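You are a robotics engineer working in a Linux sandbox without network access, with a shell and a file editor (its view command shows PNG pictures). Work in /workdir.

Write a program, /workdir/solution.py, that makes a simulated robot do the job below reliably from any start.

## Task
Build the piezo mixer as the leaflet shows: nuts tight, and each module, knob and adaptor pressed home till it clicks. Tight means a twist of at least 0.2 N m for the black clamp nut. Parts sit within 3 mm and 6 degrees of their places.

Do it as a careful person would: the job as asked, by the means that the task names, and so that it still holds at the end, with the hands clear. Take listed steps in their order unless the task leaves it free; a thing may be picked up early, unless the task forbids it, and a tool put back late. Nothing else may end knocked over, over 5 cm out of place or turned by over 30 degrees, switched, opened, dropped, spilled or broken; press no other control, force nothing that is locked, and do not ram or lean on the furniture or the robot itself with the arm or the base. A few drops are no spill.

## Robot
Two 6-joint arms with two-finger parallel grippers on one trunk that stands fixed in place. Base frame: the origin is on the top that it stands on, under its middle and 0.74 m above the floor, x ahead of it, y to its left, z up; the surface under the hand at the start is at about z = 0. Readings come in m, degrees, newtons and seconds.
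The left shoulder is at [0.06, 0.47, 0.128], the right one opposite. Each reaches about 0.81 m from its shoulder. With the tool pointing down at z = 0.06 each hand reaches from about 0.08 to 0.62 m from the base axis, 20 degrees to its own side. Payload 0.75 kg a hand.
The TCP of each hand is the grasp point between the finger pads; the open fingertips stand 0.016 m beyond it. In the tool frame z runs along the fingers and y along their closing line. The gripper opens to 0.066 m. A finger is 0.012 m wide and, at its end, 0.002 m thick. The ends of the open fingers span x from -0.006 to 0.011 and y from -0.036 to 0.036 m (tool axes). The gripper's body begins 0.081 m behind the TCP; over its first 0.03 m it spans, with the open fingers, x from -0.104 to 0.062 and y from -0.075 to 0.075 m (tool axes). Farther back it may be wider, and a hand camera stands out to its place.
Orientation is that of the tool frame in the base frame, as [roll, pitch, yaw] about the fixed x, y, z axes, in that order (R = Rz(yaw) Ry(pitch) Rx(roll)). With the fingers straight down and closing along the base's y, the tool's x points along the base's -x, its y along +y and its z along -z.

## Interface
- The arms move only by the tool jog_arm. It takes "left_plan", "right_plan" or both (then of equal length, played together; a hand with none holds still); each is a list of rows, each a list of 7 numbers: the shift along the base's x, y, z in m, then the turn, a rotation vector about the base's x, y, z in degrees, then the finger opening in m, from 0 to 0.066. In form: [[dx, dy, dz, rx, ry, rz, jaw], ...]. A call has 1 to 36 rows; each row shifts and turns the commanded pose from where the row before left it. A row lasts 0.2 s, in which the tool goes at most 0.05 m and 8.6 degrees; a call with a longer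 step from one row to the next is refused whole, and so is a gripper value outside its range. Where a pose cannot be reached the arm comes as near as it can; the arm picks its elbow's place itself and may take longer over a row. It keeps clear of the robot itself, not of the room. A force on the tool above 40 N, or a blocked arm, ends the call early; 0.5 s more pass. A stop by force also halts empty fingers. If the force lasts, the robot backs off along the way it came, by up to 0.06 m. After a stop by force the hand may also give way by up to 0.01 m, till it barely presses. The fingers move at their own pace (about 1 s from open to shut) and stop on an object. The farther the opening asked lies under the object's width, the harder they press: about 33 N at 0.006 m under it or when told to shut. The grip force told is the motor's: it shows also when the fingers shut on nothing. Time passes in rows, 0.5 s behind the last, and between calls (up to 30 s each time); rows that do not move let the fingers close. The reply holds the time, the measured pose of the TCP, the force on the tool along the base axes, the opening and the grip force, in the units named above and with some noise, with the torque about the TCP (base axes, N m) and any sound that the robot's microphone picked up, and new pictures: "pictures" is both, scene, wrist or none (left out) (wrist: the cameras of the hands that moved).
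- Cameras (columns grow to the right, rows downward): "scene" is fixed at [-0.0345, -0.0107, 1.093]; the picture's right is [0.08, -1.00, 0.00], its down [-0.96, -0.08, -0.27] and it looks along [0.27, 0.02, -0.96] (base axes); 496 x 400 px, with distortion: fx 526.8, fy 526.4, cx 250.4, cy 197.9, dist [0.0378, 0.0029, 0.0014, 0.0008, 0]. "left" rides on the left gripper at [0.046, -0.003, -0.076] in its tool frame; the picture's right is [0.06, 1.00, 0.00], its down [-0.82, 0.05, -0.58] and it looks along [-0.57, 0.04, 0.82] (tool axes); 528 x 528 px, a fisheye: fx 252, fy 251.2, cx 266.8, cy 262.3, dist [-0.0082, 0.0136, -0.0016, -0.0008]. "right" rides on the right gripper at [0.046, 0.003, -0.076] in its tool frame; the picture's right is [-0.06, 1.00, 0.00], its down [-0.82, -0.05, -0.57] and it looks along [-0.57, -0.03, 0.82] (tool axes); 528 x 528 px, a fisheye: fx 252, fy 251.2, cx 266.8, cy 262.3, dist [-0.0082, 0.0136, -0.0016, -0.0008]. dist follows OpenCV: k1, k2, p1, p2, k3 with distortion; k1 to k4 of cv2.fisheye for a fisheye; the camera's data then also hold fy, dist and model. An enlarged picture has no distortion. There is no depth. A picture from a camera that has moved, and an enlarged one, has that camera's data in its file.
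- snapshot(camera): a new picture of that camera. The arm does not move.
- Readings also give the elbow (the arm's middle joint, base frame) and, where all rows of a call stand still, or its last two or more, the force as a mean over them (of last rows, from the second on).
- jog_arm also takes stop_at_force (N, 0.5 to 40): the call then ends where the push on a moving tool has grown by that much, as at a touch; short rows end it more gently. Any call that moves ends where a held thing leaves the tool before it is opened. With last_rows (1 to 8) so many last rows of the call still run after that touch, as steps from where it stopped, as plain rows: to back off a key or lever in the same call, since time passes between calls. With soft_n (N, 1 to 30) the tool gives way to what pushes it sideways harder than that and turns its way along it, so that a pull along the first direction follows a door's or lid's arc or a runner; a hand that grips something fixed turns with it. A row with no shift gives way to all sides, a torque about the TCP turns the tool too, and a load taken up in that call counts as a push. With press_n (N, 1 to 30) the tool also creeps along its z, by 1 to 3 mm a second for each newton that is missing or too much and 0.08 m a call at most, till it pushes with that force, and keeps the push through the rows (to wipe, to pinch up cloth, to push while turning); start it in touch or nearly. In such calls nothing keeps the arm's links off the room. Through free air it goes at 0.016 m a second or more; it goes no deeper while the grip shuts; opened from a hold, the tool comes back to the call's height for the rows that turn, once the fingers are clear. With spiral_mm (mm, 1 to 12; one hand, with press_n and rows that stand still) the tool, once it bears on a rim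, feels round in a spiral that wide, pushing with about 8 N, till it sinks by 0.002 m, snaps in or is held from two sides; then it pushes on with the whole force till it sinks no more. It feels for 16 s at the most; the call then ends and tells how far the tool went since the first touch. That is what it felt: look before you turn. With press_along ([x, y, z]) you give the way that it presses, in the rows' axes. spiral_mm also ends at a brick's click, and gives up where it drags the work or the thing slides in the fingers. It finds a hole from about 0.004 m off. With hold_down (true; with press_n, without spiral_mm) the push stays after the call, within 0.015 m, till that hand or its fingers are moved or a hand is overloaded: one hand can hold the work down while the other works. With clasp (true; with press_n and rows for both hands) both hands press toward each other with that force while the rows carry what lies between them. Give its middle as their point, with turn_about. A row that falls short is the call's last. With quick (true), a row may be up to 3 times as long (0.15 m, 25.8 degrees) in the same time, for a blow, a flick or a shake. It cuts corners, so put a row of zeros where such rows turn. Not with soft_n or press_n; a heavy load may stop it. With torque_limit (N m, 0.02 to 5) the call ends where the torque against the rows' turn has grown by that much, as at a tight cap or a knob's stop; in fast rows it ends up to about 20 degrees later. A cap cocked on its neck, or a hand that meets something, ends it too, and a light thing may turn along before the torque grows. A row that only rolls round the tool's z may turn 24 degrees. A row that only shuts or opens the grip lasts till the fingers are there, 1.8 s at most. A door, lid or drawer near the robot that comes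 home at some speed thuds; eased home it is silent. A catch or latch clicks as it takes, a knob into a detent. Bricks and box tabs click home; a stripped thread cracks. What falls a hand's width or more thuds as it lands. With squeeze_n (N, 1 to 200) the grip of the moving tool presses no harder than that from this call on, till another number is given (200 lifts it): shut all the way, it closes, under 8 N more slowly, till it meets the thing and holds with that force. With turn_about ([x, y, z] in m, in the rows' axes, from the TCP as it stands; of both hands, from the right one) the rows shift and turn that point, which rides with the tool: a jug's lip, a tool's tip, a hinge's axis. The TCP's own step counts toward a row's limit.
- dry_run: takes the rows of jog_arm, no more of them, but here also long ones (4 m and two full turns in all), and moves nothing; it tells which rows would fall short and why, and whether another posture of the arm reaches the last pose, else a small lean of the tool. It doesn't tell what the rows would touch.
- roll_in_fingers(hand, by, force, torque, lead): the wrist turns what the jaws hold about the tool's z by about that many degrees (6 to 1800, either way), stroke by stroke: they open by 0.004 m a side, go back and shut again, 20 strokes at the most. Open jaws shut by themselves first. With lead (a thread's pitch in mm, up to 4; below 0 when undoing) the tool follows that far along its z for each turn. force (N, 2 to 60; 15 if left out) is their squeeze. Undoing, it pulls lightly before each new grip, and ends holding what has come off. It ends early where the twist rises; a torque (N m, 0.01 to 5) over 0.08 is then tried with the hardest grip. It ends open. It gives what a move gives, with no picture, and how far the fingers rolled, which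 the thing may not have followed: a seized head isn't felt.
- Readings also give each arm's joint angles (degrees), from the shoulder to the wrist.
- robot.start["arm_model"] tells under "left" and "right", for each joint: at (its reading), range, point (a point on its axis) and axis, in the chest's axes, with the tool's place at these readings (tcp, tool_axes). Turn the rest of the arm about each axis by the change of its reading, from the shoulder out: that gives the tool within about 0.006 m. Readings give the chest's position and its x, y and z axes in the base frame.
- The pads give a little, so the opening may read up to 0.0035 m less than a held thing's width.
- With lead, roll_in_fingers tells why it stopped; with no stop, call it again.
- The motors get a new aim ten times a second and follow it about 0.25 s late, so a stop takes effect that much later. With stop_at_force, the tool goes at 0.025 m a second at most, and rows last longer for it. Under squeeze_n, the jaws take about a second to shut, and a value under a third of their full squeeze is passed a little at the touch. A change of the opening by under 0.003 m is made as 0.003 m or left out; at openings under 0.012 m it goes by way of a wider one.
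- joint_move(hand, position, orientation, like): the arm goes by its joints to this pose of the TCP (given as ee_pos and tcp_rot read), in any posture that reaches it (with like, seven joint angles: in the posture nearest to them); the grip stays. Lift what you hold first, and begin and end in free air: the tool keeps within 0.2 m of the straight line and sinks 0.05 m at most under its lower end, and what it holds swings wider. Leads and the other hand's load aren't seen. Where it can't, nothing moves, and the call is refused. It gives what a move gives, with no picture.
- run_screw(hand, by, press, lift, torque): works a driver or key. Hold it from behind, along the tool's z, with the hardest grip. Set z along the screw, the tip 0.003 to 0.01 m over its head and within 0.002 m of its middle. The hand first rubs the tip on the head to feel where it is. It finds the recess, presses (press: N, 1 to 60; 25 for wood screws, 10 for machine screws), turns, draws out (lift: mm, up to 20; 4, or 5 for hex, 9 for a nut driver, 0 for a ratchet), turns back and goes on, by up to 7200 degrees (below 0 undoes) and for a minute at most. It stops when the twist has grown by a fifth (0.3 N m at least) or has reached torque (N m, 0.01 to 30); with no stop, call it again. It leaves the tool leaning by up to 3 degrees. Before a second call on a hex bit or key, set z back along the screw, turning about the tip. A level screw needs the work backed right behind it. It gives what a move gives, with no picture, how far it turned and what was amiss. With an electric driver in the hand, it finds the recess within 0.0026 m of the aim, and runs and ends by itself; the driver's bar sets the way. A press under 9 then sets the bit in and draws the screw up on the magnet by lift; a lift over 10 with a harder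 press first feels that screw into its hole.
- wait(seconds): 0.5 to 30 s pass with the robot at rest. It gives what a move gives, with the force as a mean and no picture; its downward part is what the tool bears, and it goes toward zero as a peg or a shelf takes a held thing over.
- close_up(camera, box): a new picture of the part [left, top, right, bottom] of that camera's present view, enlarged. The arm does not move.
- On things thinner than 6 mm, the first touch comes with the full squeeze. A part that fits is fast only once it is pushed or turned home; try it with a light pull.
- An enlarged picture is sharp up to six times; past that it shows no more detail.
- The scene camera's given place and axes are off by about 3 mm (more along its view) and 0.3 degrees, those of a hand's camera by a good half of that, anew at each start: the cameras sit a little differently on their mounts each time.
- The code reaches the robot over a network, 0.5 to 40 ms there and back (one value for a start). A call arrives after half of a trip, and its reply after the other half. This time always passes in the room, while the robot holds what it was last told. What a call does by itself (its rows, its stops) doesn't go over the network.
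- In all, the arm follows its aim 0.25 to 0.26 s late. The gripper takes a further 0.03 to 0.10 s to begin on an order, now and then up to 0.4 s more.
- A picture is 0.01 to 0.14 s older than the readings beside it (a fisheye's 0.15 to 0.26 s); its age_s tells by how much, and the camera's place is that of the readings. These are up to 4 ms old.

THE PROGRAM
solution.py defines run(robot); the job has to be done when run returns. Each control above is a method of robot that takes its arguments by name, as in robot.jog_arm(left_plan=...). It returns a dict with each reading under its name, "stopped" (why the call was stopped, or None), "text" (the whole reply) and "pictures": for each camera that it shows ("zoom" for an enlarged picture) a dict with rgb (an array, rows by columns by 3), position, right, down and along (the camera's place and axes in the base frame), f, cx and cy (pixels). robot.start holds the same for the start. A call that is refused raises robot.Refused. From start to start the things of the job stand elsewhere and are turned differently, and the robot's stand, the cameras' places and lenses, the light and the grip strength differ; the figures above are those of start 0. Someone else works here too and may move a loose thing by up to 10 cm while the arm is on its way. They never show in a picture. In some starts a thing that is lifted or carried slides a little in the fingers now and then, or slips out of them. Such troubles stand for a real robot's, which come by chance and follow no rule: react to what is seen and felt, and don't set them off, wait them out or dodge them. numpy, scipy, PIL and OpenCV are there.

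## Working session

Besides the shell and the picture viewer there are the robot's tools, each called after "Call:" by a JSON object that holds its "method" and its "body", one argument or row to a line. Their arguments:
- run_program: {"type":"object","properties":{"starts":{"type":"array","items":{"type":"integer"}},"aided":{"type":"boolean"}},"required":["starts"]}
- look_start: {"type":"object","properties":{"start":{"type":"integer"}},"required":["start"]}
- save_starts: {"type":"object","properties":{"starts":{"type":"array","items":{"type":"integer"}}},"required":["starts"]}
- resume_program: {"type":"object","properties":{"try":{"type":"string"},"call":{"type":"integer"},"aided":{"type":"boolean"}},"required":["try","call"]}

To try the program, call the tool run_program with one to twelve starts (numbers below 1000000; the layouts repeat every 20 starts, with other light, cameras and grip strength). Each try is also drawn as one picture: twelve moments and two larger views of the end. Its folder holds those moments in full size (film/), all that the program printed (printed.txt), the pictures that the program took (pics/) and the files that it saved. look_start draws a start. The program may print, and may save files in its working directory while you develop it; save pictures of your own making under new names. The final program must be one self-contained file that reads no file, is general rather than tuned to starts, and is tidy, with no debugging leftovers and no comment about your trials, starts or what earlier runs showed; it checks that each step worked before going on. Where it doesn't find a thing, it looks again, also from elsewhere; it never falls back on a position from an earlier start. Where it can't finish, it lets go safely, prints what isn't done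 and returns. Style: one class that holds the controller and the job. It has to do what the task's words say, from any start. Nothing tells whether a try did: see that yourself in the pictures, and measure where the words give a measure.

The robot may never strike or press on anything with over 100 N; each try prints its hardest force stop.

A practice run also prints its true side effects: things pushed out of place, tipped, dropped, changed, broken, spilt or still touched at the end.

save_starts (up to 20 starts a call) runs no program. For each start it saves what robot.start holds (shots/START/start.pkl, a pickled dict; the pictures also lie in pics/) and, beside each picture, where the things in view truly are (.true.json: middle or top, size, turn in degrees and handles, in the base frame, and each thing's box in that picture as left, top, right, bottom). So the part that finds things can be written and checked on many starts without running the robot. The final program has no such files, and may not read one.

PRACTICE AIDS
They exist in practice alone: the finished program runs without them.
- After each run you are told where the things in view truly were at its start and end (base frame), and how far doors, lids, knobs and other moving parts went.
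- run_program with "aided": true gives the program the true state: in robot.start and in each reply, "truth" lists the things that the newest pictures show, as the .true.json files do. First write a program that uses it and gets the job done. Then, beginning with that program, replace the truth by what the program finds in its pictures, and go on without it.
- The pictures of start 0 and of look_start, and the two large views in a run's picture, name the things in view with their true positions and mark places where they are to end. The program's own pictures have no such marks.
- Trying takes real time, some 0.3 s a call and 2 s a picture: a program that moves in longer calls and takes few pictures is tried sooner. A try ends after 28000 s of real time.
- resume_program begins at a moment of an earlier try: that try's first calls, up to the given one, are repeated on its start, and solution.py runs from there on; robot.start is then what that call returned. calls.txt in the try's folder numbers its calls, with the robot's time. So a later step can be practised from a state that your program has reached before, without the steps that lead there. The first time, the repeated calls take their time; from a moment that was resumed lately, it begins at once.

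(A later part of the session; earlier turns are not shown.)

```bash
cd /workdir && cat src/job.py
```

```text
from see import *
#--
class Job(Seeing):

    # ------------------------------------------------------------ planning

    def seat_for(self, part):
        """The name of the empty seat that a part belongs in, if there is one."""
        seats = self.unfilled[part.kind.name]
        if part.kind.painted:
            return colour_of(part.tint) if colour_of(part.tint) in seats else None
        return min(seats, key=lambda name: np.linalg.norm((self.console @ seats[name] - part.pose)[:2, 3]), default=None)

    def needed(self, kind):
        return [part for part in self.parts if part.kind is kind and self.seat_for(part)]

    def lacking(self, kind):
        """Whether no part is known for one of the empty seats."""
        found = self.needed(kind)
        return len({self.seat_for(part) for part in found} if kind.painted else found) < len(self.unfilled[kind.name])

    def miss(self, part):
        """The shift and turn from its seat to a part."""
        seat = self.seat_for(part)
        return offset(self.console @ part.kind.seats[seat], part.pose) if seat else np.full(6, np.inf)

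    def entered(self, part):
        """Whether a part already sits in or on its seat."""
        miss = self.miss(part)
        return np.hypot(*miss[:2]) < 8 and -15 < miss[2] < part.kind.entry - 2 and angle_between(part.pose[:3, 2], Z) < 12

    def spots(self):
        """Level places at which a part may be set down."""
        on_mat = [(x, y * side, 0) for side in (1, -1) for x, y in (
            (-112, 125), (-112, 170), (-112, 225), (-50, 180), (-50, 250), (15, 190), (15, 260), (80, 200), (80, 270))]
        on_table = [(-215, y, -MAT_TOP) for y in (0, 50, -50, 110, -110, 180, -180)]
        return carry(self.mat, on_mat + on_table)

    def opening(self, arm, tool, width, things):
        """The room that the fingers have on their way to and from a grip, and the opening that leaves them most."""
        best = -np.inf, OPEN
        nears = tool, shifted(tool, 25 * Z), *(tool @ pose(-back * Z) for back in (12, 28, APPROACH))
        for spare in SPARES:
            if best[0] < spare / 2:
                best = max(best, (min(spare / 2, *(self.room(arm, near, things, width + spare) for near in nears)), width + spare))
        return best

    def plan(self, part):
        """The first move on the cheapest way of a part to its seat, by way of other resting places if need be.

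        Costs are kept for each rest, spin of the part, arm and grip. They begin as a matter of reach;
        room is checked only for those that the cheapest way would use, until one way has passed.
        """
        kind, arms, things = part.kind, list(self.arms.values()), self.things(part)
        if kind.round:
            part.pose = part.pose @ pose(turn=(heading(part.pose[2, :2]) - 90) * Z)
        holder = next((arm for arm in arms if arm.held is part), None)
        holds, widths = kind.holds, kind.widths
        if holder:
            holder.hold = inverse(part.pose) @ holder.pose
            holds, widths = np.array([holder.hold, *holds]), [part.width, *widths]
        seat = self.seat_for(part)
        rests = np.array([part.pose, self.console @ kind.seats[seat] if seat else part.pose,
                          *(shifted(rest, spot) for spot in self.spots() for rest in kind.rests)])
        tools = rests[:, None, None] @ kind.spins[:, None] @ holds
        cost = np.stack([strain(arm, tools) for arm in arms], axis=2)
        cost[1] += ((tilt_of(tools[1]) / (1 if kind is NUT else 8)) ** 2)[:, None]
        cost[2:] += np.where(rests[2:, 2, 2] > 0.9, 0, 5)[:, None, None, None]
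        for arm, tool in self.failures:
            alike = np.abs(tools - tool)
            cost[:, :, int(arm is arms[1])] += 15 * ((alike[..., :3, 3] < 15).all(axis=-1)
                                                     & (alike[..., :3, :3] < 0.4).all(axis=(-1, -2)))
        cramp = np.zeros(cost.shape)
        for grip, width in enumerate(widths):
            balls, rows = hand_balls(round(width + SPARES[0])), (kind.rests[:, None] @ kind.spins @ holds[grip])[..., 2, :]
            over_ground = (rows[..., :3] @ balls[:, :3].T + rows[..., 3:] - balls[:, 3]).min(axis=2)
            cramp[2:, :, :, grip] = np.tile(cramp_of(over_ground), (len(self.spots()), 1))[..., None]
        cost += cramp
        checked = np.zeros(cost.shape, bool)
        if holder:
            cost[0] = np.inf
            cost[0, 0, int(holder is arms[1]), 0], checked[0] = 0, True
            cost[1, :, :, 0] += 0 if seat and part.misses < 2 else np.inf
        fees = np.r_[np.inf, 0, np.where(toppling(rests[2:]), 200, np.inf)]
        for _ in range(1500):
            way = cheapest_way(cost.min(axis=1).reshape(len(rests), -1), 12, fees)
            if not way:
                return None
            total, ends = way
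            ends = [(rest, cost[rest, :, hold // len(holds), hold % len(holds)].argmin(), *divmod(hold, len(holds)))
                    for rest, hold in ends]
            end = next((end for end in ends if not checked[end]), None)
            if end is None:
                (_, spin, side, grip), (rest, last_spin, _, _) = ends[:2]
                return SimpleNamespace(cost=total, arm=arms[side], hold=kind.spins[spin] @ holds[grip], width=widths[grip],
                                       goal=rests[rest] @ kind.spins[last_spin], seat=seat if rest == 1 else None)
            rest, spin, side, grip = end
            checked[end] = True
            outline = carry(rests[rest], kind.rough.edges[:, :3])
            if rest > 1 and clearance(np.column_stack([outline, np.zeros(len(outline))]),
                                      [thing for thing in things if thing[0] is not MAT]) < 14:
                cost[rest] = np.inf
                continue
            room, _ = self.opening(arms[side], tools[rest, spin, grip], widths[grip], things)
            cost[end] += max(cramp_of(room) - cramp[end] - 0.2, 0)
        return None

    # ------------------------------------------------------------ handling

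    def choose(self, kind):
        """The part of a kind that is easiest to fit next, and its first move."""
        if self.lacking(kind) and (self.last_seen is not None or not self.needed(kind)):
            self.hunt(kind)
        if not self.needed(kind):
            raise Setback(f"no {kind.name} is to be found")
        moves = [(move, part) for part in self.needed(kind) for move in [self.plan(part)] if move]
        if not moves:
            for part in self.needed(kind):
                self.lose(part)
            raise Setback(f"no hand can get at the {kind.name}")
        return min(moves, key=lambda item: item[0].cost - 100 * self.entered(item[1]))

    def take(self, kind):
        """Grip a part; it is lifted unless it already sits at its seat."""
        move, part = self.choose(kind)
        arm = move.arm
        self.log('move', None, move, part)
        self.attempt = arm, part.pose @ move.hold
        self.set_jaw(arm, self.opening(arm, part.pose @ move.hold, move.width, self.things(part))[1])
        self.travel(arm, part.pose @ move.hold @ pose(-APPROACH * Z))
        views = self.details(arm, kind, part.pose)
        fit = self.fit_near(views, part)
        self.log('near', views[-1], fit, part)
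        if not self.sure(fit):
            self.lose(part)
            raise Setback(f"the {kind.name} is not where it had been")
        part.pose = fit.pose
        self.note_colour(part, views[-1], part.pose)
        if np.hypot(*self.miss(part)[:2]) < 30:
            self.check_console(arm, kind.seats[self.seat_for(part)])
        tool = part.pose @ move.hold
        self.settle(arm, tool @ pose(-18 * Z), 0.8, 4)
        self.glide(arm, tool, 3)
        self.log('at', None, offset(tool, arm.pose), arm)
        if offset(arm.pose, tool)[2] > 3 and arm.force[2] > 8:
            self.lose(part)
            raise Setback(f"the fingers met something on their way to the {kind.name}")
        if offset(arm.pose, tool)[2] > 1.2:
            self.glide(arm, tool @ pose(offset(arm.pose, tool)[2] * Z), 3)
        self.relax(arm)
        self.set_jaw(arm, 0)
        self.log('shut', None, offset(tool, arm.pose), arm)
        if arm.gap < move.width - 4:
            self.lose(part)
        if not -4 < arm.gap - move.width < 2 or offset(arm.pose, tool)[2] > 4:
            raise Setback(f"the fingers did not close well on the {kind.name}")
        grasped = inverse(arm.pose) @ part.pose
        off_centre = carry(grasped, carry(move.hold, (2.5, 0, 11)))[1]
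        arm.held, arm.hold = part, inverse(shifted(grasped, -off_centre * Y))
        part.width, part.misses = move.width, 0
        if not self.entered(part) or kind is BAR or part.pushes % 3 == 2 and kind is not NUT:
            part.fast = False
            self.glide(arm, shifted(upright(part.pose) @ arm.hold if self.entered(part) else arm.pose, LIFT * Z), 5)
            self.check_hold(arm)
        return arm

    def release(self, arm):
        """Open the fingers and draw them back."""
        part, arm.held = arm.held, None
        self.set_jaw(arm, self.opening(arm, arm.pose, part.width, self.things(part))[1])
        self.glide(arm, arm.pose @ pose(-APPROACH * Z), 6)

    def set_down(self, arm, depth):
        """Lower the held part until something bears it, and let go."""
        self.lower(arm, depth)
        self.bear(arm, np.zeros(3))
        self.log('down', None, arm.held.pose[:3, 3], arm)
        self.release(arm)

    def deliver(self, arm):
        """Take the held part to its seat, or to a place from where it can be gripped better."""
        part, kind = arm.held, arm.held.kind
        if self.entered(part):
            return self.send_home(arm, self.seat_for(part))
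        move = self.plan(part)
        if not move and part.misses:
            part.misses = 0
            move = self.plan(part)
        if not move:
            self.set_down(arm, part.pose[2, 3] + 10)
            self.lose(part)
            raise Setback(f"there was no good place for the {kind.name}")
        self.log('move', None, move, part)
        self.attempt = arm, move.goal @ arm.hold
        self.travel(arm, shifted(move.goal, LIFT * Z) @ arm.hold)
        slide = self.check_hold(arm)
        if slide is None and move.seat:
            part.misses += 1
            raise Setback(f"the {kind.name} is not to be seen in the fingers")
        if slide and slide > 3:
            return None
        if not move.seat:
            self.settle(arm, shifted(move.goal, 12 * Z) @ arm.hold, 2, 2)
            self.set_down(arm, 27)
            if toppling(move.goal):
                self.lose(part)
            return None
        if self.seat_for(part) == move.seat or not kind.painted:
            self.check_console(arm, kind.seats[move.seat])
            self.enter(arm, move)
            self.send_home(arm, move.seat)

    def enter(self, arm, move):
        """Lower the held part into the mouth of its seat."""
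        part, kind = arm.held, arm.held.kind
        seat = kind.seats[move.seat]
        spin = min(kind.spins, key=lambda spin: np.abs(offset(self.console @ seat @ spin, move.goal)[3:]).sum())
        over = lambda height: self.console @ seat @ pose(height * Z) @ spin @ arm.hold
        height = lambda: offset(self.console @ seat, part.pose)[2]
        self.settle(arm, over(kind.entry + 10), 1, 2)
        self.check_hold(arm)
        self.check_console(arm, seat)
        self.settle(arm, over(kind.entry + 3.5), 0.35, 8)
        self.log('over', None, offset(over(kind.entry + 3.5), arm.pose), arm)
        self.clicked = False
        self.glide(arm, over(kind.entry - 5.5), 1.5)
        self.log('in', None, offset(over(kind.entry - 5.5), arm.pose), arm)
        if height() > kind.entry - 2.5 or arm.force[2] > 6.5:
            self.feel(arm, 2 if kind is BAR else 3)
            self.log('spiral', None, offset(over(0), arm.pose), arm)
        part.fast = self.clicked
        if height() > kind.entry - 2.5 and not part.fast:
            part.misses += 1
            self.glide(arm, over(LIFT), 5)
            raise Setback(f"the {kind.name} did not go in")
        if angle_between(part.pose[:3, 2], Z) > 1.5 and not part.fast:
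            self.glide(arm, upright(part.pose) @ arm.hold, 1.5)
            self.log('upright', None, offset(over(0), arm.pose), arm)
        if height() > 12:
            self.glide(arm, shifted(intended(arm), (11 - height()) * Z), 2)
            self.log('deep', None, offset(over(11), arm.pose), arm)

    def regrip(self, arm, part):
        """Let go of a nut on its stud, turn the wrist back and grip it anew."""
        def grip(rise):
            stud = pose(part.pose[:3, 3], self.console[:3, :3])
            return stud @ hand_pose((0, 0, 23 + rise), heading(-arm.pose[:3, 0] @ stud[:3, :3]))

        self.set_jaw(arm, part.width + 12)
        self.glide(arm, grip(8), 4)
        self.roll(arm, -STROKE / 2 - arm.meant[5])
        views = self.details(arm, NUT, part.pose, 1.4)
        fit = self.fit_near(views, part)
        self.log('nut', views[-1], fit, part)
        if not self.sure(fit):
            self.lose(part)
            raise Setback("the clamp nut is not to be seen on its stud")
        self.console = shifted(self.console, (fit.pose - part.pose)[:3, 3] * (1, 1, 0))
        part.pose = fit.pose
        self.settle(arm, grip(0), 0.7, 3)
        self.relax(arm)
        self.set_jaw(arm, 0)
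        self.log('shut', None, shortfall(arm.pose, grip(0)), arm)
        if abs(arm.gap - part.width) > 4:
            raise Setback("the fingers did not close on the clamp nut")

    def twists(self, arm, part):
        """Turn a nut on by small steps while the grip lasts, and give the twist that it withstands at each."""
        for _ in range(5):
            if arm.gap > part.width - 3:
                self.roll(arm, 9)
                self.log('twist', None, arm.twist, arm)
                yield arm.twist

    def tighten(self, arm):
        """Run the held nut down its stud, stroke by stroke; tells whether it came tight."""
        self.lower(arm, 12)
        self.bear(arm, np.zeros(3))
        part, arm.held = arm.held, None
        hardest, stopped, tight = [0, 0], False, False
        for _ in range(16):
            self.regrip(arm, part)
            firm = False
            for twist in self.twists(arm, part) if stopped else ():
                hardest, firm = sorted([*hardest, twist])[1:], firm or twist > 0.2
                tight = np.mean(hardest) > TWIST - 0.01 * min(self.setbacks, 5)
                if tight:
                    break
            if tight:
                break
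            if not firm:
                stopped = self.roll(arm, STROKE / 2 - arm.meant[5], 12, torque_limit=0.15)
                self.log('stroke', None, stopped, round(arm.meant[5]), arm.twist, arm)
        arm.held, arm.hold = part, inverse(part.pose) @ arm.pose
        return tight

    def lay(self, arm, seat):
        """Let the held bar down its studs, with a nudge where it catches; lift it off again if it has missed one."""
        bar = arm.held
        for _ in range(2):
            self.lower(arm, 20)
            self.bear(arm, np.zeros(3))
            self.log('lay', None, self.miss(bar), arm)
            if self.miss(bar)[2] < 3:
                break
            self.push(arm, NUDGE, 5)
        self.check_hold(arm)
        self.check_console(arm, seat)
        holes = carry(inverse(self.console @ seat) @ bar.pose, [(0, y, 0) for _, y in STUDS])
        self.log('holes', None, holes.ravel())
        if np.abs(holes[:, 0]).max() > 3.5 or holes[:, 2].mean() > 5:
            bar.misses += 1
            self.glide(arm, shifted(upright(bar.pose) @ arm.hold, LIFT * Z), 5)
            raise Setback("the locking bar did not go down on its studs")

    def click_in(self, arm, part, way):
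        """Push a part home over the way that it still has to go."""
        self.clicked = part.fast
        try:
            self.push(arm, PUSH, way + 3)
        finally:
            part.fast = self.clicked

    def press_top(self, arm, part):
        """Press a part home with the tips of the shut fingers, which cannot slide down its sides."""
        opening, above = arm.jaw, intended(arm)
        tool = pose(carry(part.pose, part.kind.top), above[:3, :3]) @ pose((-2.5, 0, -16))
        self.set_jaw(arm, 0)
        self.settle(arm, shifted(tool, 7 * Z), 0.7, 4)
        self.lower(arm, 12)
        self.log('top', None, offset(tool, arm.pose), arm)
        self.click_in(arm, part, self.miss(part)[2] + (arm.pose - tool)[2, 3] + 3)
        self.log('pressed', None, offset(tool, arm.pose), arm, part.fast)
        self.glide(arm, above, 6)
        self.set_jaw(arm, opening)

    def inspect(self, arm, part, seat):
        """Look how a part sits in its seat; tells whether it was to be seen there."""
        self.check_console(arm, seat)
        views = self.details(arm, part.kind, part.pose)
        fit = self.fit_in_socket(views, part.kind, self.console @ seat, part)
        self.log('seated', views[-1], fit, part, offset(self.console @ seat, fit.pose), part.tint)
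        if self.sure(fit):
            part.pose = fit.pose
        return self.sure(fit)

    def send_home(self, arm, name):
        """Press, lay or screw the held part home, let go of it and see whether it sits right."""
        part, kind = arm.held, arm.held.kind
        seat = kind.seats[name]
        height = lambda: offset(self.console @ seat, part.pose)[2]
        part.pushes += 1
        if kind is NUT:
            part.fast = self.tighten(arm)
        elif kind is BAR:
            self.lay(arm, seat)
        else:
            self.click_in(arm, part, height())
        self.log('home', None, offset(self.console @ seat, part.pose), arm, part.fast)
        self.release(arm)
        seen = self.inspect(arm, part, seat)
        if seen and kind.top and not part.fast:
            self.press_top(arm, part)
            seen = self.inspect(arm, part, seat)
        if not seen:
            home = part.fast
        elif part.fast or kind is BAR:
            home = height() < 2.5
        else:
            home = height() < 1 and part.pushes > 1 and kind is not NUT
        if not home:
            raise Setback(f"the {kind.name} is not quite home")
        self.built = joined(self.built, moved(kind.rough, seat[:3, 3]))
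        self.parts = [other for other in self.parts if other is not part]
        del self.unfilled[kind.name][name]
        self.setbacks, self.failures = 0, []

    def recover(self):
        """Get a hand that has met trouble back into free air."""
        for arm in self.arms.values():
            if arm.parked or arm.held and self.entered(arm.held):
                continue
            if not arm.held:
                self.set_jaw(arm, max(arm.jaw, arm.gap + SPARES[1]))
            if self.room(arm, arm.pose, self.things(arm.held)) < 15 or np.linalg.norm(arm.force) > 15:
                self.glide(arm, shifted(arm.pose, LIFT * Z) if arm.held else arm.pose @ pose(-APPROACH * Z), 6)

    def try_to(self, action):
        """Carry out an action, after getting clear of the last trouble; tells whether it went without a setback."""
        try:
            if self.troubled:
                self.recover()
            self.troubled, self.attempt = False, None
            action()
        except Setback as setback:
            print(f"Trying again: {setback}.")
            self.troubled = True
            self.setbacks += 1
            self.failures += [self.attempt] if self.attempt else []
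        return not self.troubled

    def step(self, kind):
        """Fit all parts of one kind."""
        for _ in range(8 * len(kind.seats) + 20):
            if not self.unfilled[kind.name] or self.setbacks > 12:
                break
            self.try_to(lambda: self.deliver(next((arm for arm in self.arms.values() if arm.held), None) or self.take(kind)))
        if self.unfilled[kind.name]:
            raise Setback(f"the next {kind.name} would not go on")

    def withdraw(self, arm):
        """Put down what a hand still holds and take it out of the way."""
        try:
            if arm.held:
                self.set_down(arm, 0 if self.entered(arm.held) else arm.held.pose[2, 3] + 10)
            self.park(arm)
        except Setback as setback:
            print(f"The {arm.side} hand stays where it is: {setback}.")

    def run(self):
        try:
            if not any(self.try_to(self.survey) for _ in range(3)):
                raise Setback("the things on the table could not be made out")
            for kind in STEPS:
                self.step(kind)
        except Setback as setback:
            print(f"Giving up: {setback}.")
        for arm in sorted(self.arms.values(), key=lambda arm: arm.parked):
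            self.withdraw(arm)
        undone = [f"{kind} ({', '.join(seats)})" for kind, seats in self.unfilled.items() if seats]
        print("Not done: " + "; ".join(undone) if undone else "The mixer is built.")
```

```bash
cd /workdir && cat src/see.py
```

```text
from ctl import *
#--
class Seeing(Control):

    # ------------------------------------------------------------ finding the parts

    def ground(self, start, direction):
        """Where a ray first meets the table or something fixed on it."""
        fixed = [(self.built, self.console), (MAT, self.mat)]
        hits = [cast(solid, carry(inverse(frame), start), direction[None] @ frame[:3, :3]).min()
                for solid, frame in fixed]
        return start + direction * min(*hits, start[2] / max(-direction[2], 1e-3))

    def in_the_way(self, view, at, but=None):
        """The things around a point that may hide what lies there."""
        return view.others + [(solid, frame) for solid, frame in self.things(but) if solid is not MAT
                              and distance(solid, carry(inverse(frame), [at]))[0] < 90]

    def fit_fallen(self, view, at, reach, others):
        """The best rough fit of a module that has fallen near a point: any way up, and leaning on anything."""
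        solid, eye, centred = MODULE.rough, view.pose[:3, 3], pose(-MODULE.shape.middle)
        ray = unit(at + 10 * Z - eye)
        middles = [eye + ray * (height - eye[2]) / ray[2] for height in (30, 58)]
        middles = [middle for middle in middles if clearance(np.r_[middle, 0][None], others) > 0] or middles
        lies = [pose(middle, yaw * Z) @ pose(turn=pitch * Y) @ pose(turn=roll * X) @ centred for middle in middles
                for yaw in range(0, 360, 15) for pitch in (-35, 0, 35) for roll in range(0, 360, 30)]
        fit = self.search(view, solid, lies, reach, [60, 60, 10, 15, 15, 15], others, 16)
        turns = [inverse(centred) @ pose(turn=spin * Z) @ pose(turn=(roll, pitch, 0)) @ centred
                 for spin in (0, 180) for roll in range(-24, 25, 12) for pitch in (-16, 0, 16)]
        for _ in range(2 if fit.share else 0):
            starts = [shifted(fit.pose @ turn, depth * ray) for turn in turns for depth in (-10, 0, 10)]
            fit = best_of(fit, self.search(view, solid, starts, 10, [10, 10, 6, 8, 8, 8], others, 8))
        return fit

    def identify(self, view, at, kind, fallen):
        """The best fit of a part of some kind, however it lies, near a point."""
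        others, reach = self.in_the_way(view, at), 6 + 0.75 * kind.shape.radius
        floors = {round(self.ground(at + (dx, dy, 100), -Z)[2]) for dx in (-6, 6) for dy in (-6, 6)}
        lies = [shifted(lie, (*at[:2], floor)) for floor in {min(floors), max(floors)} for lie in kind.lies]
        rough = self.search(view, kind.rough, lies, reach, [60, 60, 4, 12, 12, 12], others, 8)
        if kind is MODULE and rough.share > 0.3:
            pivot = pose(carry(rough.pose, kind.shape.middle))
            rolls = [pivot @ pose(turn=yaw * Z) @ pose(turn=roll * rough.pose[:3, 0]) @ inverse(pivot) @ rough.pose
                     for roll in range(-24, 25, 8) for yaw in (0, 180)]
            starts = [shifted(roll, rise * unit(view.pose[:3, 3] - at)) for roll in rolls for rise in (-6, 0, 6)]
            rough = best_of(rough, self.search(view, kind.rough, starts, 10, [10, 10, 4, 6, 6, 6], others))
        if kind is MODULE and fallen and rough.share < 0.8:
            rough = best_of(rough, self.fit_fallen(view, at, reach, others))
        if not rough.share:
            return rough
        start = knob_way_up(view, rough.pose) if kind is KNOB else rough.pose
        return best_of(*(fit_edges([(view, others)], kind.shape, start @ pose(turn=spin * Z), [5, 5, 3, 8, 8, 8], (4, 3, 2, 2))
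                         for spin in ((0, 180) if kind is MODULE else (0,))))

    def note_colour(self, part, view, frame):
        if part.kind.painted:
            others = self.in_the_way(view, frame[:3, 3], part)
            tint = tint_of(painted_pixels(view, part.kind.shape, frame, part.kind.painted, others))
            part.tint = np.maximum(part.tint, tint)

    def add_part(self, kind, fit):
        """Enter a part that was seen, unless a better find takes up its place."""
        middle = carry(fit.pose, [kind.shape.middle])
        rivals = [part for part in self.parts if distance(part.kind.shape, carry(inverse(part.pose), middle))[0] < 2
                  or distance(kind.shape, carry(inverse(fit.pose) @ part.pose, [part.kind.shape.middle]))[0] < 2]
        part = SimpleNamespace(kind=kind, pose=fit.pose, score=fit.score, tint=np.zeros(4),
                               width=0, misses=0, pushes=0, fast=False)
        if all(rival.score < fit.score for rival in rivals):
            self.parts = [other for other in self.parts if not any(other is rival for rival in rivals)] + [part]
        return part

    def nearest_arm(self, at):
        return min(self.arms.values(), key=lambda arm: np.linalg.norm(at - arm.shoulder) + 80 * arm.parked)

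    def looks_at(self, at, radius):
        """Close pictures of a place from one side after another."""
        arm = self.nearest_arm(at)
        if arm.jaw < OPEN:
            self.set_jaw(arm, OPEN)
        for turn in np.roll((40, -40, -120, 120, 0, 180), -self.setbacks):
            if self.view_from_above(arm, at, 190, wrapped(heading(at - arm.shoulder) + turn), ahead=18):
                yield self.picture(arm, at + radius * np.array([X, -X, Y, -Y]), 1.0)

    def examine(self, at, kinds, fallen=False):
        """Find out what lies near a point. A part counts if its shape fits the pictures from two sides."""
        aim = at + 10 * Z
        looks = self.looks_at(aim, 10 + 1.3 * max(kind.shape.radius for kind in kinds))
        views, finds = [], []
        for view in itertools.islice(looks, 2):
            views.append(view)
            fits = [(kind, self.identify(view, at, kind, fallen)) for kind in kinds]
            self.log('look', view, max(fits, key=lambda f: f[1].score)[1], fits, at)
            finds += [(kind, fit) for kind, fit in fits if fit.share > 0.52]
            if not finds:
                return
            if fallen:
                kind, fit = max(finds, key=lambda find: find[1].score)
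                aim[:] = carry(fit.pose, kind.shape.middle)  # the next look goes to the best find
        verdicts = []
        for kind, fit in finds:
            fits = [fit]
            for view in views + views[::-1][1:]:
                fits.append(self.refine([view], kind.shape, fits[-1].pose, [2, 2, 2, 4, 4, 4], 3))
            shares, score = [fit.share for fit in fits[-2:]], fits[-2].score + fits[-1].score
            self.log('both', None, kind.name, np.round(shares, 2), [round(fit.score) for fit in fits[-2:]], fits[-1].pose[:3, 3], round(fits[-1].pose[2, 2], 2))
            if len(views) == 2 and min(shares) > 0.55 and np.mean(shares) > 0.66 and score > 3.5 * kind.shape.radius:
                verdicts.append((score, kind, fits[-2:]))
        if verdicts:
            score, kind, fits = max(verdicts, key=lambda verdict: verdict[0])
            part = self.add_part(kind, SimpleNamespace(pose=max(fits, key=lambda fit: fit.score).pose, score=score))
            for view, fit in zip(views, fits[::-1]):
                self.note_colour(part, view, fit.pose)
                self.log('found', view, fit, part)

    def sights(self, view, on_console=False):
        """The places in a picture from above that show something not accounted for."""
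        skip = (MAT, LEAFLET, self.built) if on_console else (MAT, LEAFLET)
        unknown = lambda: free_mask(view, [thing for thing in self.things() if not any(thing[0] is s for s in skip)], 10)
        free = free_mask(view, view.others, 2) * free_mask(view, [(LEAFLET, self.leaflet)], 15)
        corners = corner_map(view, free * unknown(), 5)
        for _ in range(40):
            row, column = np.unravel_index(corners.argmax(), corners.shape)
            if corners[row, column] < 0.13:
                break
            cv2.circle(corners, (int(column), int(row)), 10, 0, -1)
            ray = view.pose[:3, :3] @ rays(view, (column, row))[0]
            at = self.ground(view.pose[:3, 3], ray)
            if (-90 < at[0] < 680 and abs(at[1]) < 550 and angle_between(ray, -Z) < 42
                    and all(np.linalg.norm(at - other) > 14 for other in self.examined)):
                self.examined.append(at)
                yield at
                corners *= unknown()

    def find_long(self, solid, guess, tops):
        """Look for the bar or the rack at a pose, then all around it, and then closely where it seems to be."""
        arm, best = self.nearest_arm(guess[:3, 3]), NO_FIT
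        for away, reach, turn in ((250, 25, 6), (300, 110, 30), (250, 15, 3)):
            self.view_from_above(arm, guess[:3, 3], away, ahead=10)
            view = self.picture(arm, carry(guess, solid.edges[:, :3]), 1.2) if reach < 30 else self.picture(arm)
            guesses = [pose((*guess[:2, 3], top), (heading(guess[:3, 0]) + yaw) * Z)
                       for top in tops for yaw in range(-turn, turn + 1, 3)]
            fit = self.search(view, solid, guesses, reach, [reach, reach, 1.5, 1, 0.5, 4], [(self.built, self.console)],
                              6 * len(tops))
            self.log('middle', view, fit, solid)
            if reach < 30:
                best = max(best, fit, key=lambda fit: fit.share)
            elif fit.share:
                guess = fit.pose
            if best.share > 0.68:
                break
        return best if self.sure(best, 0.62) else NO_FIT

    def find_bar(self):
        """Find the bar behind the console: on its supports, on the mat or on the table."""
        fit = self.find_long(BAR.shape, self.console @ pose((124, 0, -17.5)), (MAT_TOP + 18, MAT_TOP + 12, 12))
        if fit.share:
            self.add_part(BAR, fit)

    def find_rack(self):
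        """Find the rack; the adaptors that are known to stand in it go with it."""
        fit = self.find_long(RACK, self.rack, (MAT_TOP + 28,))
        if fit.share:
            for part in self.parts:
                if part.kind is ADAPTOR and distance(RACK, carry(inverse(self.rack), [part.pose[:3, 3]]))[0] < 4:
                    part.pose = fit.pose @ inverse(self.rack) @ part.pose
            self.rack = fit.pose

    def stations(self, wide):
        """The places over which the cameras are held to search the table, and by which hand."""
        far = self.mat[0, 3] + 150
        rows = [(x, 280) for x in np.linspace(far, 80, 3)]
        if wide:
            rows = [(x, y) for x in np.linspace(40, far + 60, 4) for y in (110, 400)]
        return [(arm, np.array([x, y * arm.sign, 10])) for arm in self.arms.values() for x, y in rows]

    def survey(self):
        views = []
        for arm in self.arms.values():
            self.calibrate(arm)
            views += [self.picture(arm) for other, place in self.stations(False)
                      if other is arm and self.view_from_above(arm, place, 330)]
        self.rack = self.console @ pose((-125, 0, -7.5))
        for y in RACK_HOLES:
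            self.add_part(ADAPTOR, SimpleNamespace(pose=self.rack @ pose(y * Y), score=0))
        self.find_rack()
        self.find_bar()
        fit = fit_edges([(view, view.others) for view in views], LEAFLET, self.leaflet, [12, 15, 1, 0.3, 3, 2],
                        np.geomspace(22, 2, 9))
        self.leaflet = fit.pose
        for view in views: self.log('leaflet', view, fit)
        for view in views[::-1]:
            for at in self.sights(view):
                self.examine(at, (MODULE, KNOB, NUT))

    def look_into(self, kind, socket):
        """Enter the part that stands in a seat or in the rack, if there is one."""
        for view in itertools.islice(self.looks_at(socket[:3, 3] + 15 * Z, 10 + 1.3 * kind.shape.radius), 2):
            fit = self.fit_in_socket([view], kind, socket)
            self.log('socket', view, fit, SimpleNamespace(kind=kind, pose=socket, tint=np.zeros(4)))
            if self.sure(fit, 0.65):
                return self.note_colour(self.add_part(kind, fit), view, fit.pose)

    def leads(self, kind, near):
        """Places at which a missing part may lie, from the likeliest on.

        Right beside other things a part does not stand out, so the ground around a point is gone over in any case.
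        """
        by_distance = lambda places: sorted(places, key=lambda place: np.linalg.norm(place[1] - near))
        places = [(self.nearest_arm(near), near), *by_distance(self.stations(False)), *by_distance(self.stations(True))]
        for arm, place in places:
            if self.view_from_above(arm, place, 300, (0, 40, -40)[self.setbacks % 3]):
                self.set_jaw(arm, OPEN)
                view = self.picture(arm)
                self.log('hunt', view, NO_FIT)
                yield from self.sights(view)
                if place is near:
                    for dx, dy in itertools.product((0, 1, -1), repeat=2):
                        yield self.ground(near + (8 + kind.shape.radius) * np.array([dx, dy, 0]) + 100 * Z, -Z)
                if np.linalg.norm(place - self.console[:3, 3]) < 220:
                    yield from self.sights(view, on_console=True)

    def hunt(self, kind):
        """Search until each empty seat of a kind has its part, beginning where one went missing."""
        near = (self.console[:3, 3] if self.last_seen is None else self.last_seen) * (1, 1, 0) + 10 * Z
        self.last_seen, self.examined = None, []
        if np.linalg.norm(near[:2] - self.console[:2, 3]) < 160:
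            self.console = self.find_console(self.nearest_arm(near))
        sockets = [self.console @ seat for seat in self.unfilled[kind.name].values()]
        if kind is BAR:
            self.find_bar()
        if kind is ADAPTOR:
            self.find_rack()
            sockets += [self.rack @ pose(y * Y) for y in RACK_HOLES]
        for socket in sorted(sockets, key=lambda socket: np.linalg.norm(socket[:3, 3] - near)):
            close = np.linalg.norm(socket[:2, 3] - near[:2]) < 20 + 40 * self.setbacks
            taken = any(np.linalg.norm((part.pose - socket)[:2, 3]) < 6 for part in self.needed(kind))
            if close and not taken and self.lacking(kind):
                self.look_into(kind, socket)
        kinds = [kind] + [other for other in (MODULE, KNOB, NUT) if other is not kind and self.unfilled[other.name]]
        for at in self.leads(kind, near) if self.lacking(kind) else ():
            self.examine(at, kinds, fallen=True)
            if not self.lacking(kind):
                break

    # ------------------------------------------------------------ looking closely

    def details(self, arm, kind, frame, margin=1.3):
        """Enlarged pictures of a part; of a long one, its ends and its middle."""
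        points = carry(frame, kind.rough.edges[:, :3])
        if kind is not BAR:
            return [self.picture(arm, points, margin)]
        pieces = [points[np.abs(kind.rough.edges[:, 1] - y) < 30] for y in (-100, 0, 100)]
        camera = inverse(arm.pose @ arm.mount)
        return [self.picture(arm, piece, margin) for piece in pieces
                if in_picture(arm.lens, project(arm.lens, carry(camera, piece)), 12).mean() > 0.3]

    def refine(self, views, solid, start, spread, reach, but=None, axes=np.eye(4)):
        """Fit a shape near a pose. Bevels give false fits along the line of sight, so it is tried at three depths."""
        sights = [(view, self.in_the_way(view, start[:3, 3], but)) for view in views]
        ray = carry(start, solid.middle) - views[-1].pose[:3, 3]
        pixels = reach * views[-1].focal[0] / np.linalg.norm(ray)
        fit = fit_edges(sights, solid, start, spread, np.geomspace(max(pixels, 4), 2.5, 6), start, axes)
        return best_of(fit, *(fit_edges(sights, solid, shifted(fit.pose, depth * unit(ray)), spread, (5, 4, 3, 2.5), start, axes)
                              for depth in (-2, 2)))

    def scan(self, views, part, frames, spread, axes=np.eye(4)):
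        """Fit a part wherever its outline matches best around some poses, at one depth after another."""
        solid, view, back = part.kind.shape, views[-1], inverse(views[-1].pose)
        sights = [(view, self.in_the_way(view, part.pose[:3, 3], part)) for view in views]
        others = [(other, back @ frame) for other, frame in sights[-1][1]]
        ray = carry(part.pose, solid.middle) - view.pose[:3, 3]
        pixels = 8 * view.focal[0] / np.linalg.norm(ray)
        best = NO_FIT
        for depth in range(-10, 11, 2):
            matches = [match for frame in frames for match in slide_edges(
                view, solid, back @ shifted(frame, depth * unit(ray)), others, pixels, 2, 1)]
            if matches:
                start = view.pose @ max(matches, key=lambda match: match[0])[1]
                best = best_of(best, fit_edges(sights, solid, start, spread, (7, 5, 4, 3, 2.5), start, axes))
        return best

    def fit_near(self, views, part):
        """Fit a part that another hand, or this one from elsewhere, may have seen some millimetres off."""
        fit = self.refine(views, part.kind.shape, part.pose, [4, 4, 3, 3, 3, 5], 5, part)
        fit = best_of(fit, self.scan(views, part, [part.pose, pose(part.pose[:3, 3], fit.pose[:3, :3])], [3, 3, 3, 3, 3, 5]))
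        return self.refine(views, part.kind.shape, fit.pose, [1, 1, 0.7, 0.7, 0.7, 1], 1, part)

    def fit_in_socket(self, views, kind, socket, but=None):
        """Fit a part that stands in its seat or in the rack, however deep."""
        return best_of(*(self.refine(views, kind.shape, socket @ pose(height * Z), [0.8, 0.8, 3, 1.5, 1.5, 1], 2, but)
                         for height in np.arange(-4, kind.entry, 4)))

    def fit_held(self, views, part, tool):
        """Fit a held part where it was in the fingers, or where it may have slid or swung between their pads."""
        solid, pads, down = part.kind.shape, tool @ pose(10 * Z), unit(tool[2, :3] * (-1, 0, -1))
        still = best_of(*(self.refine(views, solid, shifted(part.pose, side * tool[:3, 1]), [1, 0.7, 1, 0.4, 1, 0.4], 1.5,
                                      part, tool) for side in (0, -1.3, 1.3)))
        starts = [pads @ pose(slide * down, swing * Y) @ inverse(pads) @ still.pose
                  for slide, swing in ((0, 0), (4, 0), (8, 0), (3, 8), (3, -8))]
        slid = best_of(*(self.refine(views, solid, start, PLAY, 2.5, part, tool) for start in starts),
                       self.scan(views, part, [part.pose], PLAY, tool))
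        self.log('held', views[-1], slid if slid.score > 1.15 * still.score else still, part, still, slid)
        return slid if slid.score > 1.15 * still.score else still

    def check_hold(self, arm):
        """Learn how a held part sits in the fingers; tells how far it has slid, or None if it is not to be seen."""
        part = arm.held
        views = self.details(arm, part.kind, part.pose, 1.25)
        fit = self.fit_held(views, part, arm.pose)
        if fit.share < 0.5:
            views = self.details(arm, part.kind, part.pose, 2)
            far = self.scan(views, part, [shifted(part.pose, slide * arm.pose[:3, 2]) for slide in (-14, 14)], PLAY, arm.pose)
            self.log('far', views[-1], far, part)
            fit = far if far.share > 0.6 else fit
        if not self.sure(fit, 0.5):
            return None
        change = offset(part.pose, fit.pose)
        part.pose, arm.hold = fit.pose, inverse(fit.pose) @ arm.pose
        self.note_colour(part, views[-1], part.pose)
        return np.abs(change).max()

    def check_console(self, arm, seat):
        """Learn where the console stands as this hand sees it from here."""
        at = carry(self.console, (min(seat[0, 3], 25), seat[1, 3], 0))
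        view = self.picture(arm, at + [(x, y, 0) for x in (-50, 50) for y in (-50, 50)], 1.0)
        around, start = moved(self.built, -seat[:3, 3]), self.console @ seat
        fit = fit_edges([(view, view.others + self.loose())], around, start, [3, 3, 1.5, 0.3, 0.3, 1])
        if fit.share < 0.6:
            wider = self.search(view, around, [start @ pose(turn=yaw * Z) for yaw in (0, -3, 3)], 20,
                                [15, 15, 1.5, 0.3, 0.3, 3], self.loose())
            fit = wider if wider.score > 1.2 * fit.score else fit
        self.log('console', view, fit, around, start)
        if not self.sure(fit, 0.45):
            self.console = self.find_console(arm)
            raise Setback("the console was not where it had been")
        self.console = fit.pose @ inverse(seat)
```

```bash
cd /workdir && grep -rhoi "heard[^\"]\{0,80\}" runs/056_*/calls.txt runs/056_*/printed.txt runs/056_*/log.txt 2>/dev/null | sed 's/[0-9.]\+/N/g' | sort | uniq -c | sort -rn | head -20; ls runs | tail -15; ls runs/056_start483 | head -30; cat tmp/stub.py; cat t_run.py
```

```text
    152 heard: snap
      8 heard: snap | stops so far: N, the hardest at N N
      5 heard: snap | stopped in row N (left hand): it sank and bears again, or is held from 
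      2 heard: snap | stopped in row N (right hand): it sank and bears again, or is held from
      1 heard: snap | stops so far: N, the hardest at N N | stopped in row N (left hand): th
      1 heard: pop
053_start422
054_start435
055_start432
056_start472
056_start473
056_start474
056_start475
056_start476
056_start477
056_start478
056_start479
056_start480
056_start481
056_start482
056_start483
calls.txt
ck_1232_3123.8.pkl
ck_1411_3616.8.pkl
ck_1436_3677.4.pkl
ck_1449_3702.9.pkl
ck_1471_3737.5.pkl
ck_1481_3753.2.pkl
ck_1505_3794.5.pkl
ck_1520_3833.9.pkl
ck_1545_3879.3.pkl
ck_1556_3898.7.pkl
ck_180_562.9.pkl
ck_195_601.7.pkl
ck_216_641.9.pkl
ck_232_686.4.pkl
ck_235_697.9.pkl
ck_238_710.8.pkl
ck_241_723.7.pkl
ck_244_736.9.pkl
ck_267_790.4.pkl
ck_281_822.9.pkl
ck_292_840.8.pkl
ck_303_875.6.pkl
ck_328_922.4.pkl
ck_343_961.1.pkl
ck_357_987.2.pkl
ck_368_1011.6.pkl
ck_389_1053.8.pkl
ck_402_1092.0.pkl
ck_416_1125.6.pkl
import sys; sys.path.insert(0,'/workdir')
from t_run import *
D.stop_after=None; Tap.calls=1800; Tap.secs=4400
import sys; sys.path.insert(0,'/workdir')
from harness import *
import job, parts, glob, os, time, traceback
from job import *
NAMES={n:v for n,v in vars(parts).items() if isinstance(v,SimpleNamespace)}
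for n,k in list(NAMES.items()):
    if hasattr(k,'rough'): NAMES[n+'.shape']=k.shape; NAMES[n+'.rough']=k.rough
IDS={id(v):n for n,v in NAMES.items()}
class Pk(pickle.Pickler):
    def persistent_id(s,o): return IDS.get(id(o)) if isinstance(o,SimpleNamespace) else None
class Un(pickle.Unpickler):
    def persistent_load(s,n): return NAMES[n]
def nm(p): return f"{colour_of(p.tint) if p.kind.painted else ''} {p.kind.name}".strip()
def ps(F): return f"{np.round(F[:3,3],1)} tilt {angle_between(F[:3,2],Z):.0f} yaw {heading(F[:3,0]):.0f}"
class D(Job):
    stop_after=None; keep=[]
    def ck(s):
        r=s.robot; s.robot=None
        for a in s.arms.values(): a.lens.soft=None; a.lens.rgb=None; a.lens.ridges={}
        with open(f"ck_{r.lastn}_{r.last['t']:.1f}.pkl",'wb') as f: Pk(f).dump((r.lastn,s.__dict__))
        s.robot=r; print(f'== checkpoint {r.lastn} t={r.last["t"]:.0f} cpu={time.process_time():.0f}')
    def step(s,kind):
        if s.unfilled[kind.name]: super().step(kind)
        if kind.name==s.stop_after: raise Stop()
    def take(s,kind):
        if s.robot.last: s.ck()
        return super().take(kind)
    def deliver(s,arm):
        if s.robot.last: s.ck()
        return super().deliver(arm)
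    def survey(s):
        if s.console is None: s._survey()
        if s.stop_after=='survey': s.ck(); raise Stop()
    def _survey(s):
        if s.console is None:
            Job.survey(s)
            print('console',ps(s.console))
            for p in s.parts: print('  ',nm(p),ps(p.pose),round(p.score),p.tint)
    def log(s,tag,view,x,*r):
        n=s.robot.n; p=r[0] if r and hasattr(r[0],'kind') else None; t=f'[{n}] {tag}'
        if view is not None:
            solid=p.kind.shape if p else {'cal':s.built,'leaflet':LEAFLET}.get(tag)
            if tag=='console': solid=r[0]
            if tag=='middle': solid=r[0]
            if tag=='look': solid=[k for k,f in r[0] if f is x][0].shape
            count[0]=n
            if tag in('leaflet','found'): s.k=getattr(s,'k',0)+1; tag0=tag; tag=f'{tag}{s.k:02d}'
            show(view,[(solid,x.pose,view.others)] if x.share else [],f'{tag} {n} {x.share:.2f}')
            if tag in KEEP:
                v=SimpleNamespace(**{**vars(view),'soft':None,'ridges':{}})
                with open(f'view_{n:04d}_{tag}.pkl','wb') as f: Pk(f).dump(dict(view=v,fit=x,part=p,console=s.console,built=s.built,parts=s.parts,mat=s.mat,extra=r[1:]))
            if tag=='cal': return
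            if tag=='look': print(t,np.round(r[1]),' '.join(f'{k.name[:4]} {f.share:.2f}/{f.score:.0f}' for k,f in r[0]),ps(x.pose) if x.share else ''); return
            if tag=='console': print(t,f'{x.share:.2f}',offset(r[1],x.pose)); return
            print(t,nm(p) if p else '',f'{x.share:.2f}/{x.score:.0f}',ps(x.pose) if x.share else '','d',offset(p.pose,x.pose) if p and x.share and 'found' not in tag else '',*[f'{e.share:.2f}/{e.score:.0f}' if hasattr(e,'share') else e for e in r[1:]])
        elif tag in QUIET: pass
        elif tag=='move': print(t,nm(p),x.arm.side,f'w{x.width} tilt {tilt_of(p.pose@x.hold):.0f}->{tilt_of(x.goal@x.hold):.0f} cost {x.cost:.0f}',x.seat or ps(x.goal))
        elif tag=='press': print(t,r[1],'F',r[0].force,'in console',np.round(carry(inverse(s.console),(r[0].pose@inverse(r[0].hold))[:3,3]),1),brief(x)[:300])
        else: print(t,x,*[f'F {e.force} gap {e.gap:.1f}' if hasattr(e,'gap') else e for e in r])
QUIET=('travel','settle','lower','push')
KEEP=('inspect','near','held','seated','look')
def run(robot,cls=D):
    t=robot.start['t']
    if t>0.5:
        st=os.getcwd().split('_')[-1]; f=min(sorted(glob.glob(f'/workdir/runs/*_{st}/ck_[0-9]*_*.pkl'))[::-1],key=lambda f:round(abs(float(f.split('_')[-1][:-4])-t)/2)); print(t); n,d=Un(open(f,'rb')).load(); print('loaded',f)
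        c=cls.__new__(cls); c.troubled=False; c.__dict__.update(d); c.robot=Tap(robot,n)
    else: c=cls(Tap(robot))
    out=sys.stdout; sys.stdout=open('log.txt','w',buffering=1)
    try: c.run()
    except Stop: pass
    except Exception: traceback.print_exc(file=sys.stdout)
    sys.stdout=out
    L=open('log.txt').read().split('\n'); print('\n'.join([l[:150] for l in L if l.startswith(('Trying','Giving','Traceback','Not done'))][:12]))
    print('end calls',c.robot.n,'t',round(c.robot.last['t']),'cpu',round(time.process_time()),'rss',__import__('resource').getrusage(0).ru_maxrss//1024,'left',{k:list(v) for k,v in c.unfilled.items() if v})
```

```bash
cd /workdir && cat src/parts.py | sed -n 100,181p; cat build.py
```

```text
def knob_way_up(view, frame):
    """A knob's pose, turned over if the end that faces the camera calls for it: only the bottom has a hole."""
    local = inverse(view.pose) @ frame
    facing = -unit(carry(local, (0, 0, 9))) @ local[:3, 2]
    light = [np.median(sample(view.soft, project(view, carry(local, ring_points(0, 0, r, 17.85 * (facing > 0), 1)[:, :3])))
                       .sum(axis=1)) for r in (1.5, 5.5)]
    if abs(facing) > 0.35 and (light[0] < 0.85 * light[1]) == (facing > 0):
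        return frame @ pose(17.85 * Z, 180 * X)
    return frame


def resting(solid, turn):
    """The pose of a shape that lies on the origin, turned by a rotation vector."""
    frame = pose(turn=turn)
    return shifted(frame, -carry(frame, solid.middle) * (1, 1, 0) - carry(frame, solid.edges[:, :3])[:, 2].min() * Z)


def toppling(rests):
    """Whether a part that is set down so rolls over when let go; that is how a module is got off its back."""
    return rests[..., 2, 2] < -0.8


def grips(at, yaws, leans, depth, width):
    """Poses of the TCP in a part's frame, with the fingertips a depth beyond a point and the width they meet."""
    return [(hand_pose(at, yaw, sign * lean) @ pose((-2.5, 0, depth - 16)), width)
            for yaw in yaws for lean in leans for sign in ((1, -1) if lean else (1,))]


def kind_of(name, make, step, symmetry, tilts, rests, holds, seats, entry, top=None, painted=()):
    """All that is known of one kind of part.

    symmetry: turning it by this angle about its z changes nothing. tilts: how it may be found lying.
    rests: how it may be set down. entry: its height over the seat when it first meets the console.
    top: where to press on it till it clicks. painted: the pieces of its shape that show its colour.
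    """
    solid = make(step)

    def lying(tilts, step):
        yaws = lambda tilt: range(0, 360 if tilt % 180 else max(symmetry, step), step)
        return [pose(turn=yaw * Z) @ resting(solid, tilt * X) for tilt in tilts for yaw in yaws(tilt)]

    widths, holds = [width for _, width in holds], np.array([hold for hold, _ in holds])
    rests, spins = np.array(lying(rests, 30)), np.array([pose(turn=spin * Z) for spin in range(0, 360, symmetry)])
    return SimpleNamespace(
        name=name, shape=solid, rough=make(3 * step), round=symmetry < 20, painted=painted,
        spins=spins,
        lies=lying(tilts, 20 if solid.radius < 30 else 10 if solid.radius < 80 else 4), rests=rests,
        holds=holds, widths=widths,
        seats={label: pose(at) for label, at in seats.items()}, entry=entry, top=top)


MODULE = kind_of(
    "module", module_shape, 1.5, 360, (0, 78, -78), (0, 78, -78, 150),
    grips((10, 0, 11.5), (0, 180), (0, 10, 20), 6.5, 12) + grips((10, 0, 11.5), (0, 180), (50,), 4.5, 12)
    + grips((10, 0, 11.5), (90, -90), (0, 15, 33, 39, 45, 58, 72), 5.5, 23.6)
    + [(pose((10, 0, -4.2), side * 90 * X) @ hold, width)
       for side in (1, -1) for hold, width in grips((0, 0, 0), (0, 180), (0, 15, 30), 4, 44.4)]
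    + [(pose(-18 * Z, 180 * X) @ hold, width) for hold, width in grips((0, 0, 0), (0, 180), (0, 25), 5, 24)],
    {colour: (20, y, 0) for colour, y in zip(COLOURS, SLOTS)}, 26.4, painted=(1, 2))
BAR = kind_of(
    "locking bar", bar_shape, 2, 360, (0,), (0,),
    [hold for y in (0, 18, -18) for hold in grips((0, y, -4), (90, -90), (0, 10, 20, 30), 4, 14)],
    {"only": (56, 0, 15)}, 29.5)
NUT = kind_of(
    "clamp nut", nut_shape, 0.8, 15, (0, 30), (0,),
    grips((-2, 0, 10), (0,), (0, 15, 30, 45), 4.5, 25.6),
    {side: (*stud, 15) for side, stud in zip(("left", "right"), STUDS)}, 17.5)
KNOB = kind_of(
    "knob", knob_shape, 0.7, 15, (0, 90, 180), (0, 90),
    grips((0, 0, 10), (0,), (0, 10, 20, 40, 45, 50, 70, 90, 135, 160), 4.5, 19),
    {colour: (-5, y, 5) for colour, y in zip(COLOURS, SLOTS)}, 9.9, top=(0, 0, 17.85), painted=(0, 1))
ADAPTOR = kind_of(
    "adaptor", adaptor_shape, 0.8, 15, (90,), (90,),
    grips((0, 0, 17), (0,), (0, 10, 20, 40, 45, 50, 90), 4, 13.8),
    {f"IN {n + 1}": (*jack, 3) for n, jack in enumerate(JACKS)}, 25, top=(0, 0, 34))
PUSH = 33     # the most with which a part is pressed home, N
NUDGE = 15    # and with which the bar is helped down its studs
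TWIST = 0.3   # what a tight nut must withstand by the wrist's reading, N m
STROKE = 320  # how far the wrist turns a nut with one grip
STEPS = (MODULE, BAR, NUT, KNOB, ADAPTOR)
"""Joins src/*.py into final.py (the single-file program)."""
import re
HEAD='''"""Builds the piezo mixer: five modules, the locking bar, two clamp nuts, five knobs and four adaptors.

The hand cameras are first calibrated on the console. Each part is then found by fitting its shape to the
edges in the pictures, gripped (set down and gripped anew if it lies awkwardly), checked in the fingers,
pressed or screwed home, and looked at once more in its seat.
"""
'''
out=HEAD+open('src/geo.py').read().rstrip('\n')+'\n'
for f in ('arm','parts','ctl','see','job'):
    s=open(f'src/{f}.py').read().split('#--\n',1)[1]
    if f in('see','job'):
        s=s.split('\n',1)[1].lstrip('\n'); out=out.rstrip('\n')+'\n\n'+s
    else: out=out.rstrip('\n')+'\n\n\n'+s
    out='\n'.join(l for l in out.split('\n') if 'self.log(' not in l and 'def log(' not in l)
out=out.replace('class Control:\n','class MixerBuilder:\n    """Controls both arms, keeps track of what stands where, and does the job."""\n\n')
out=out.rstrip('\n')+'\n\n\ndef run(robot):\n    MixerBuilder(robot).run()\n'
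open('final.py','w').write(out)
compile(out,'final.py','exec')
print(out.count('\n'),'lines; longest',max(map(len,out.split('\n'))))
```

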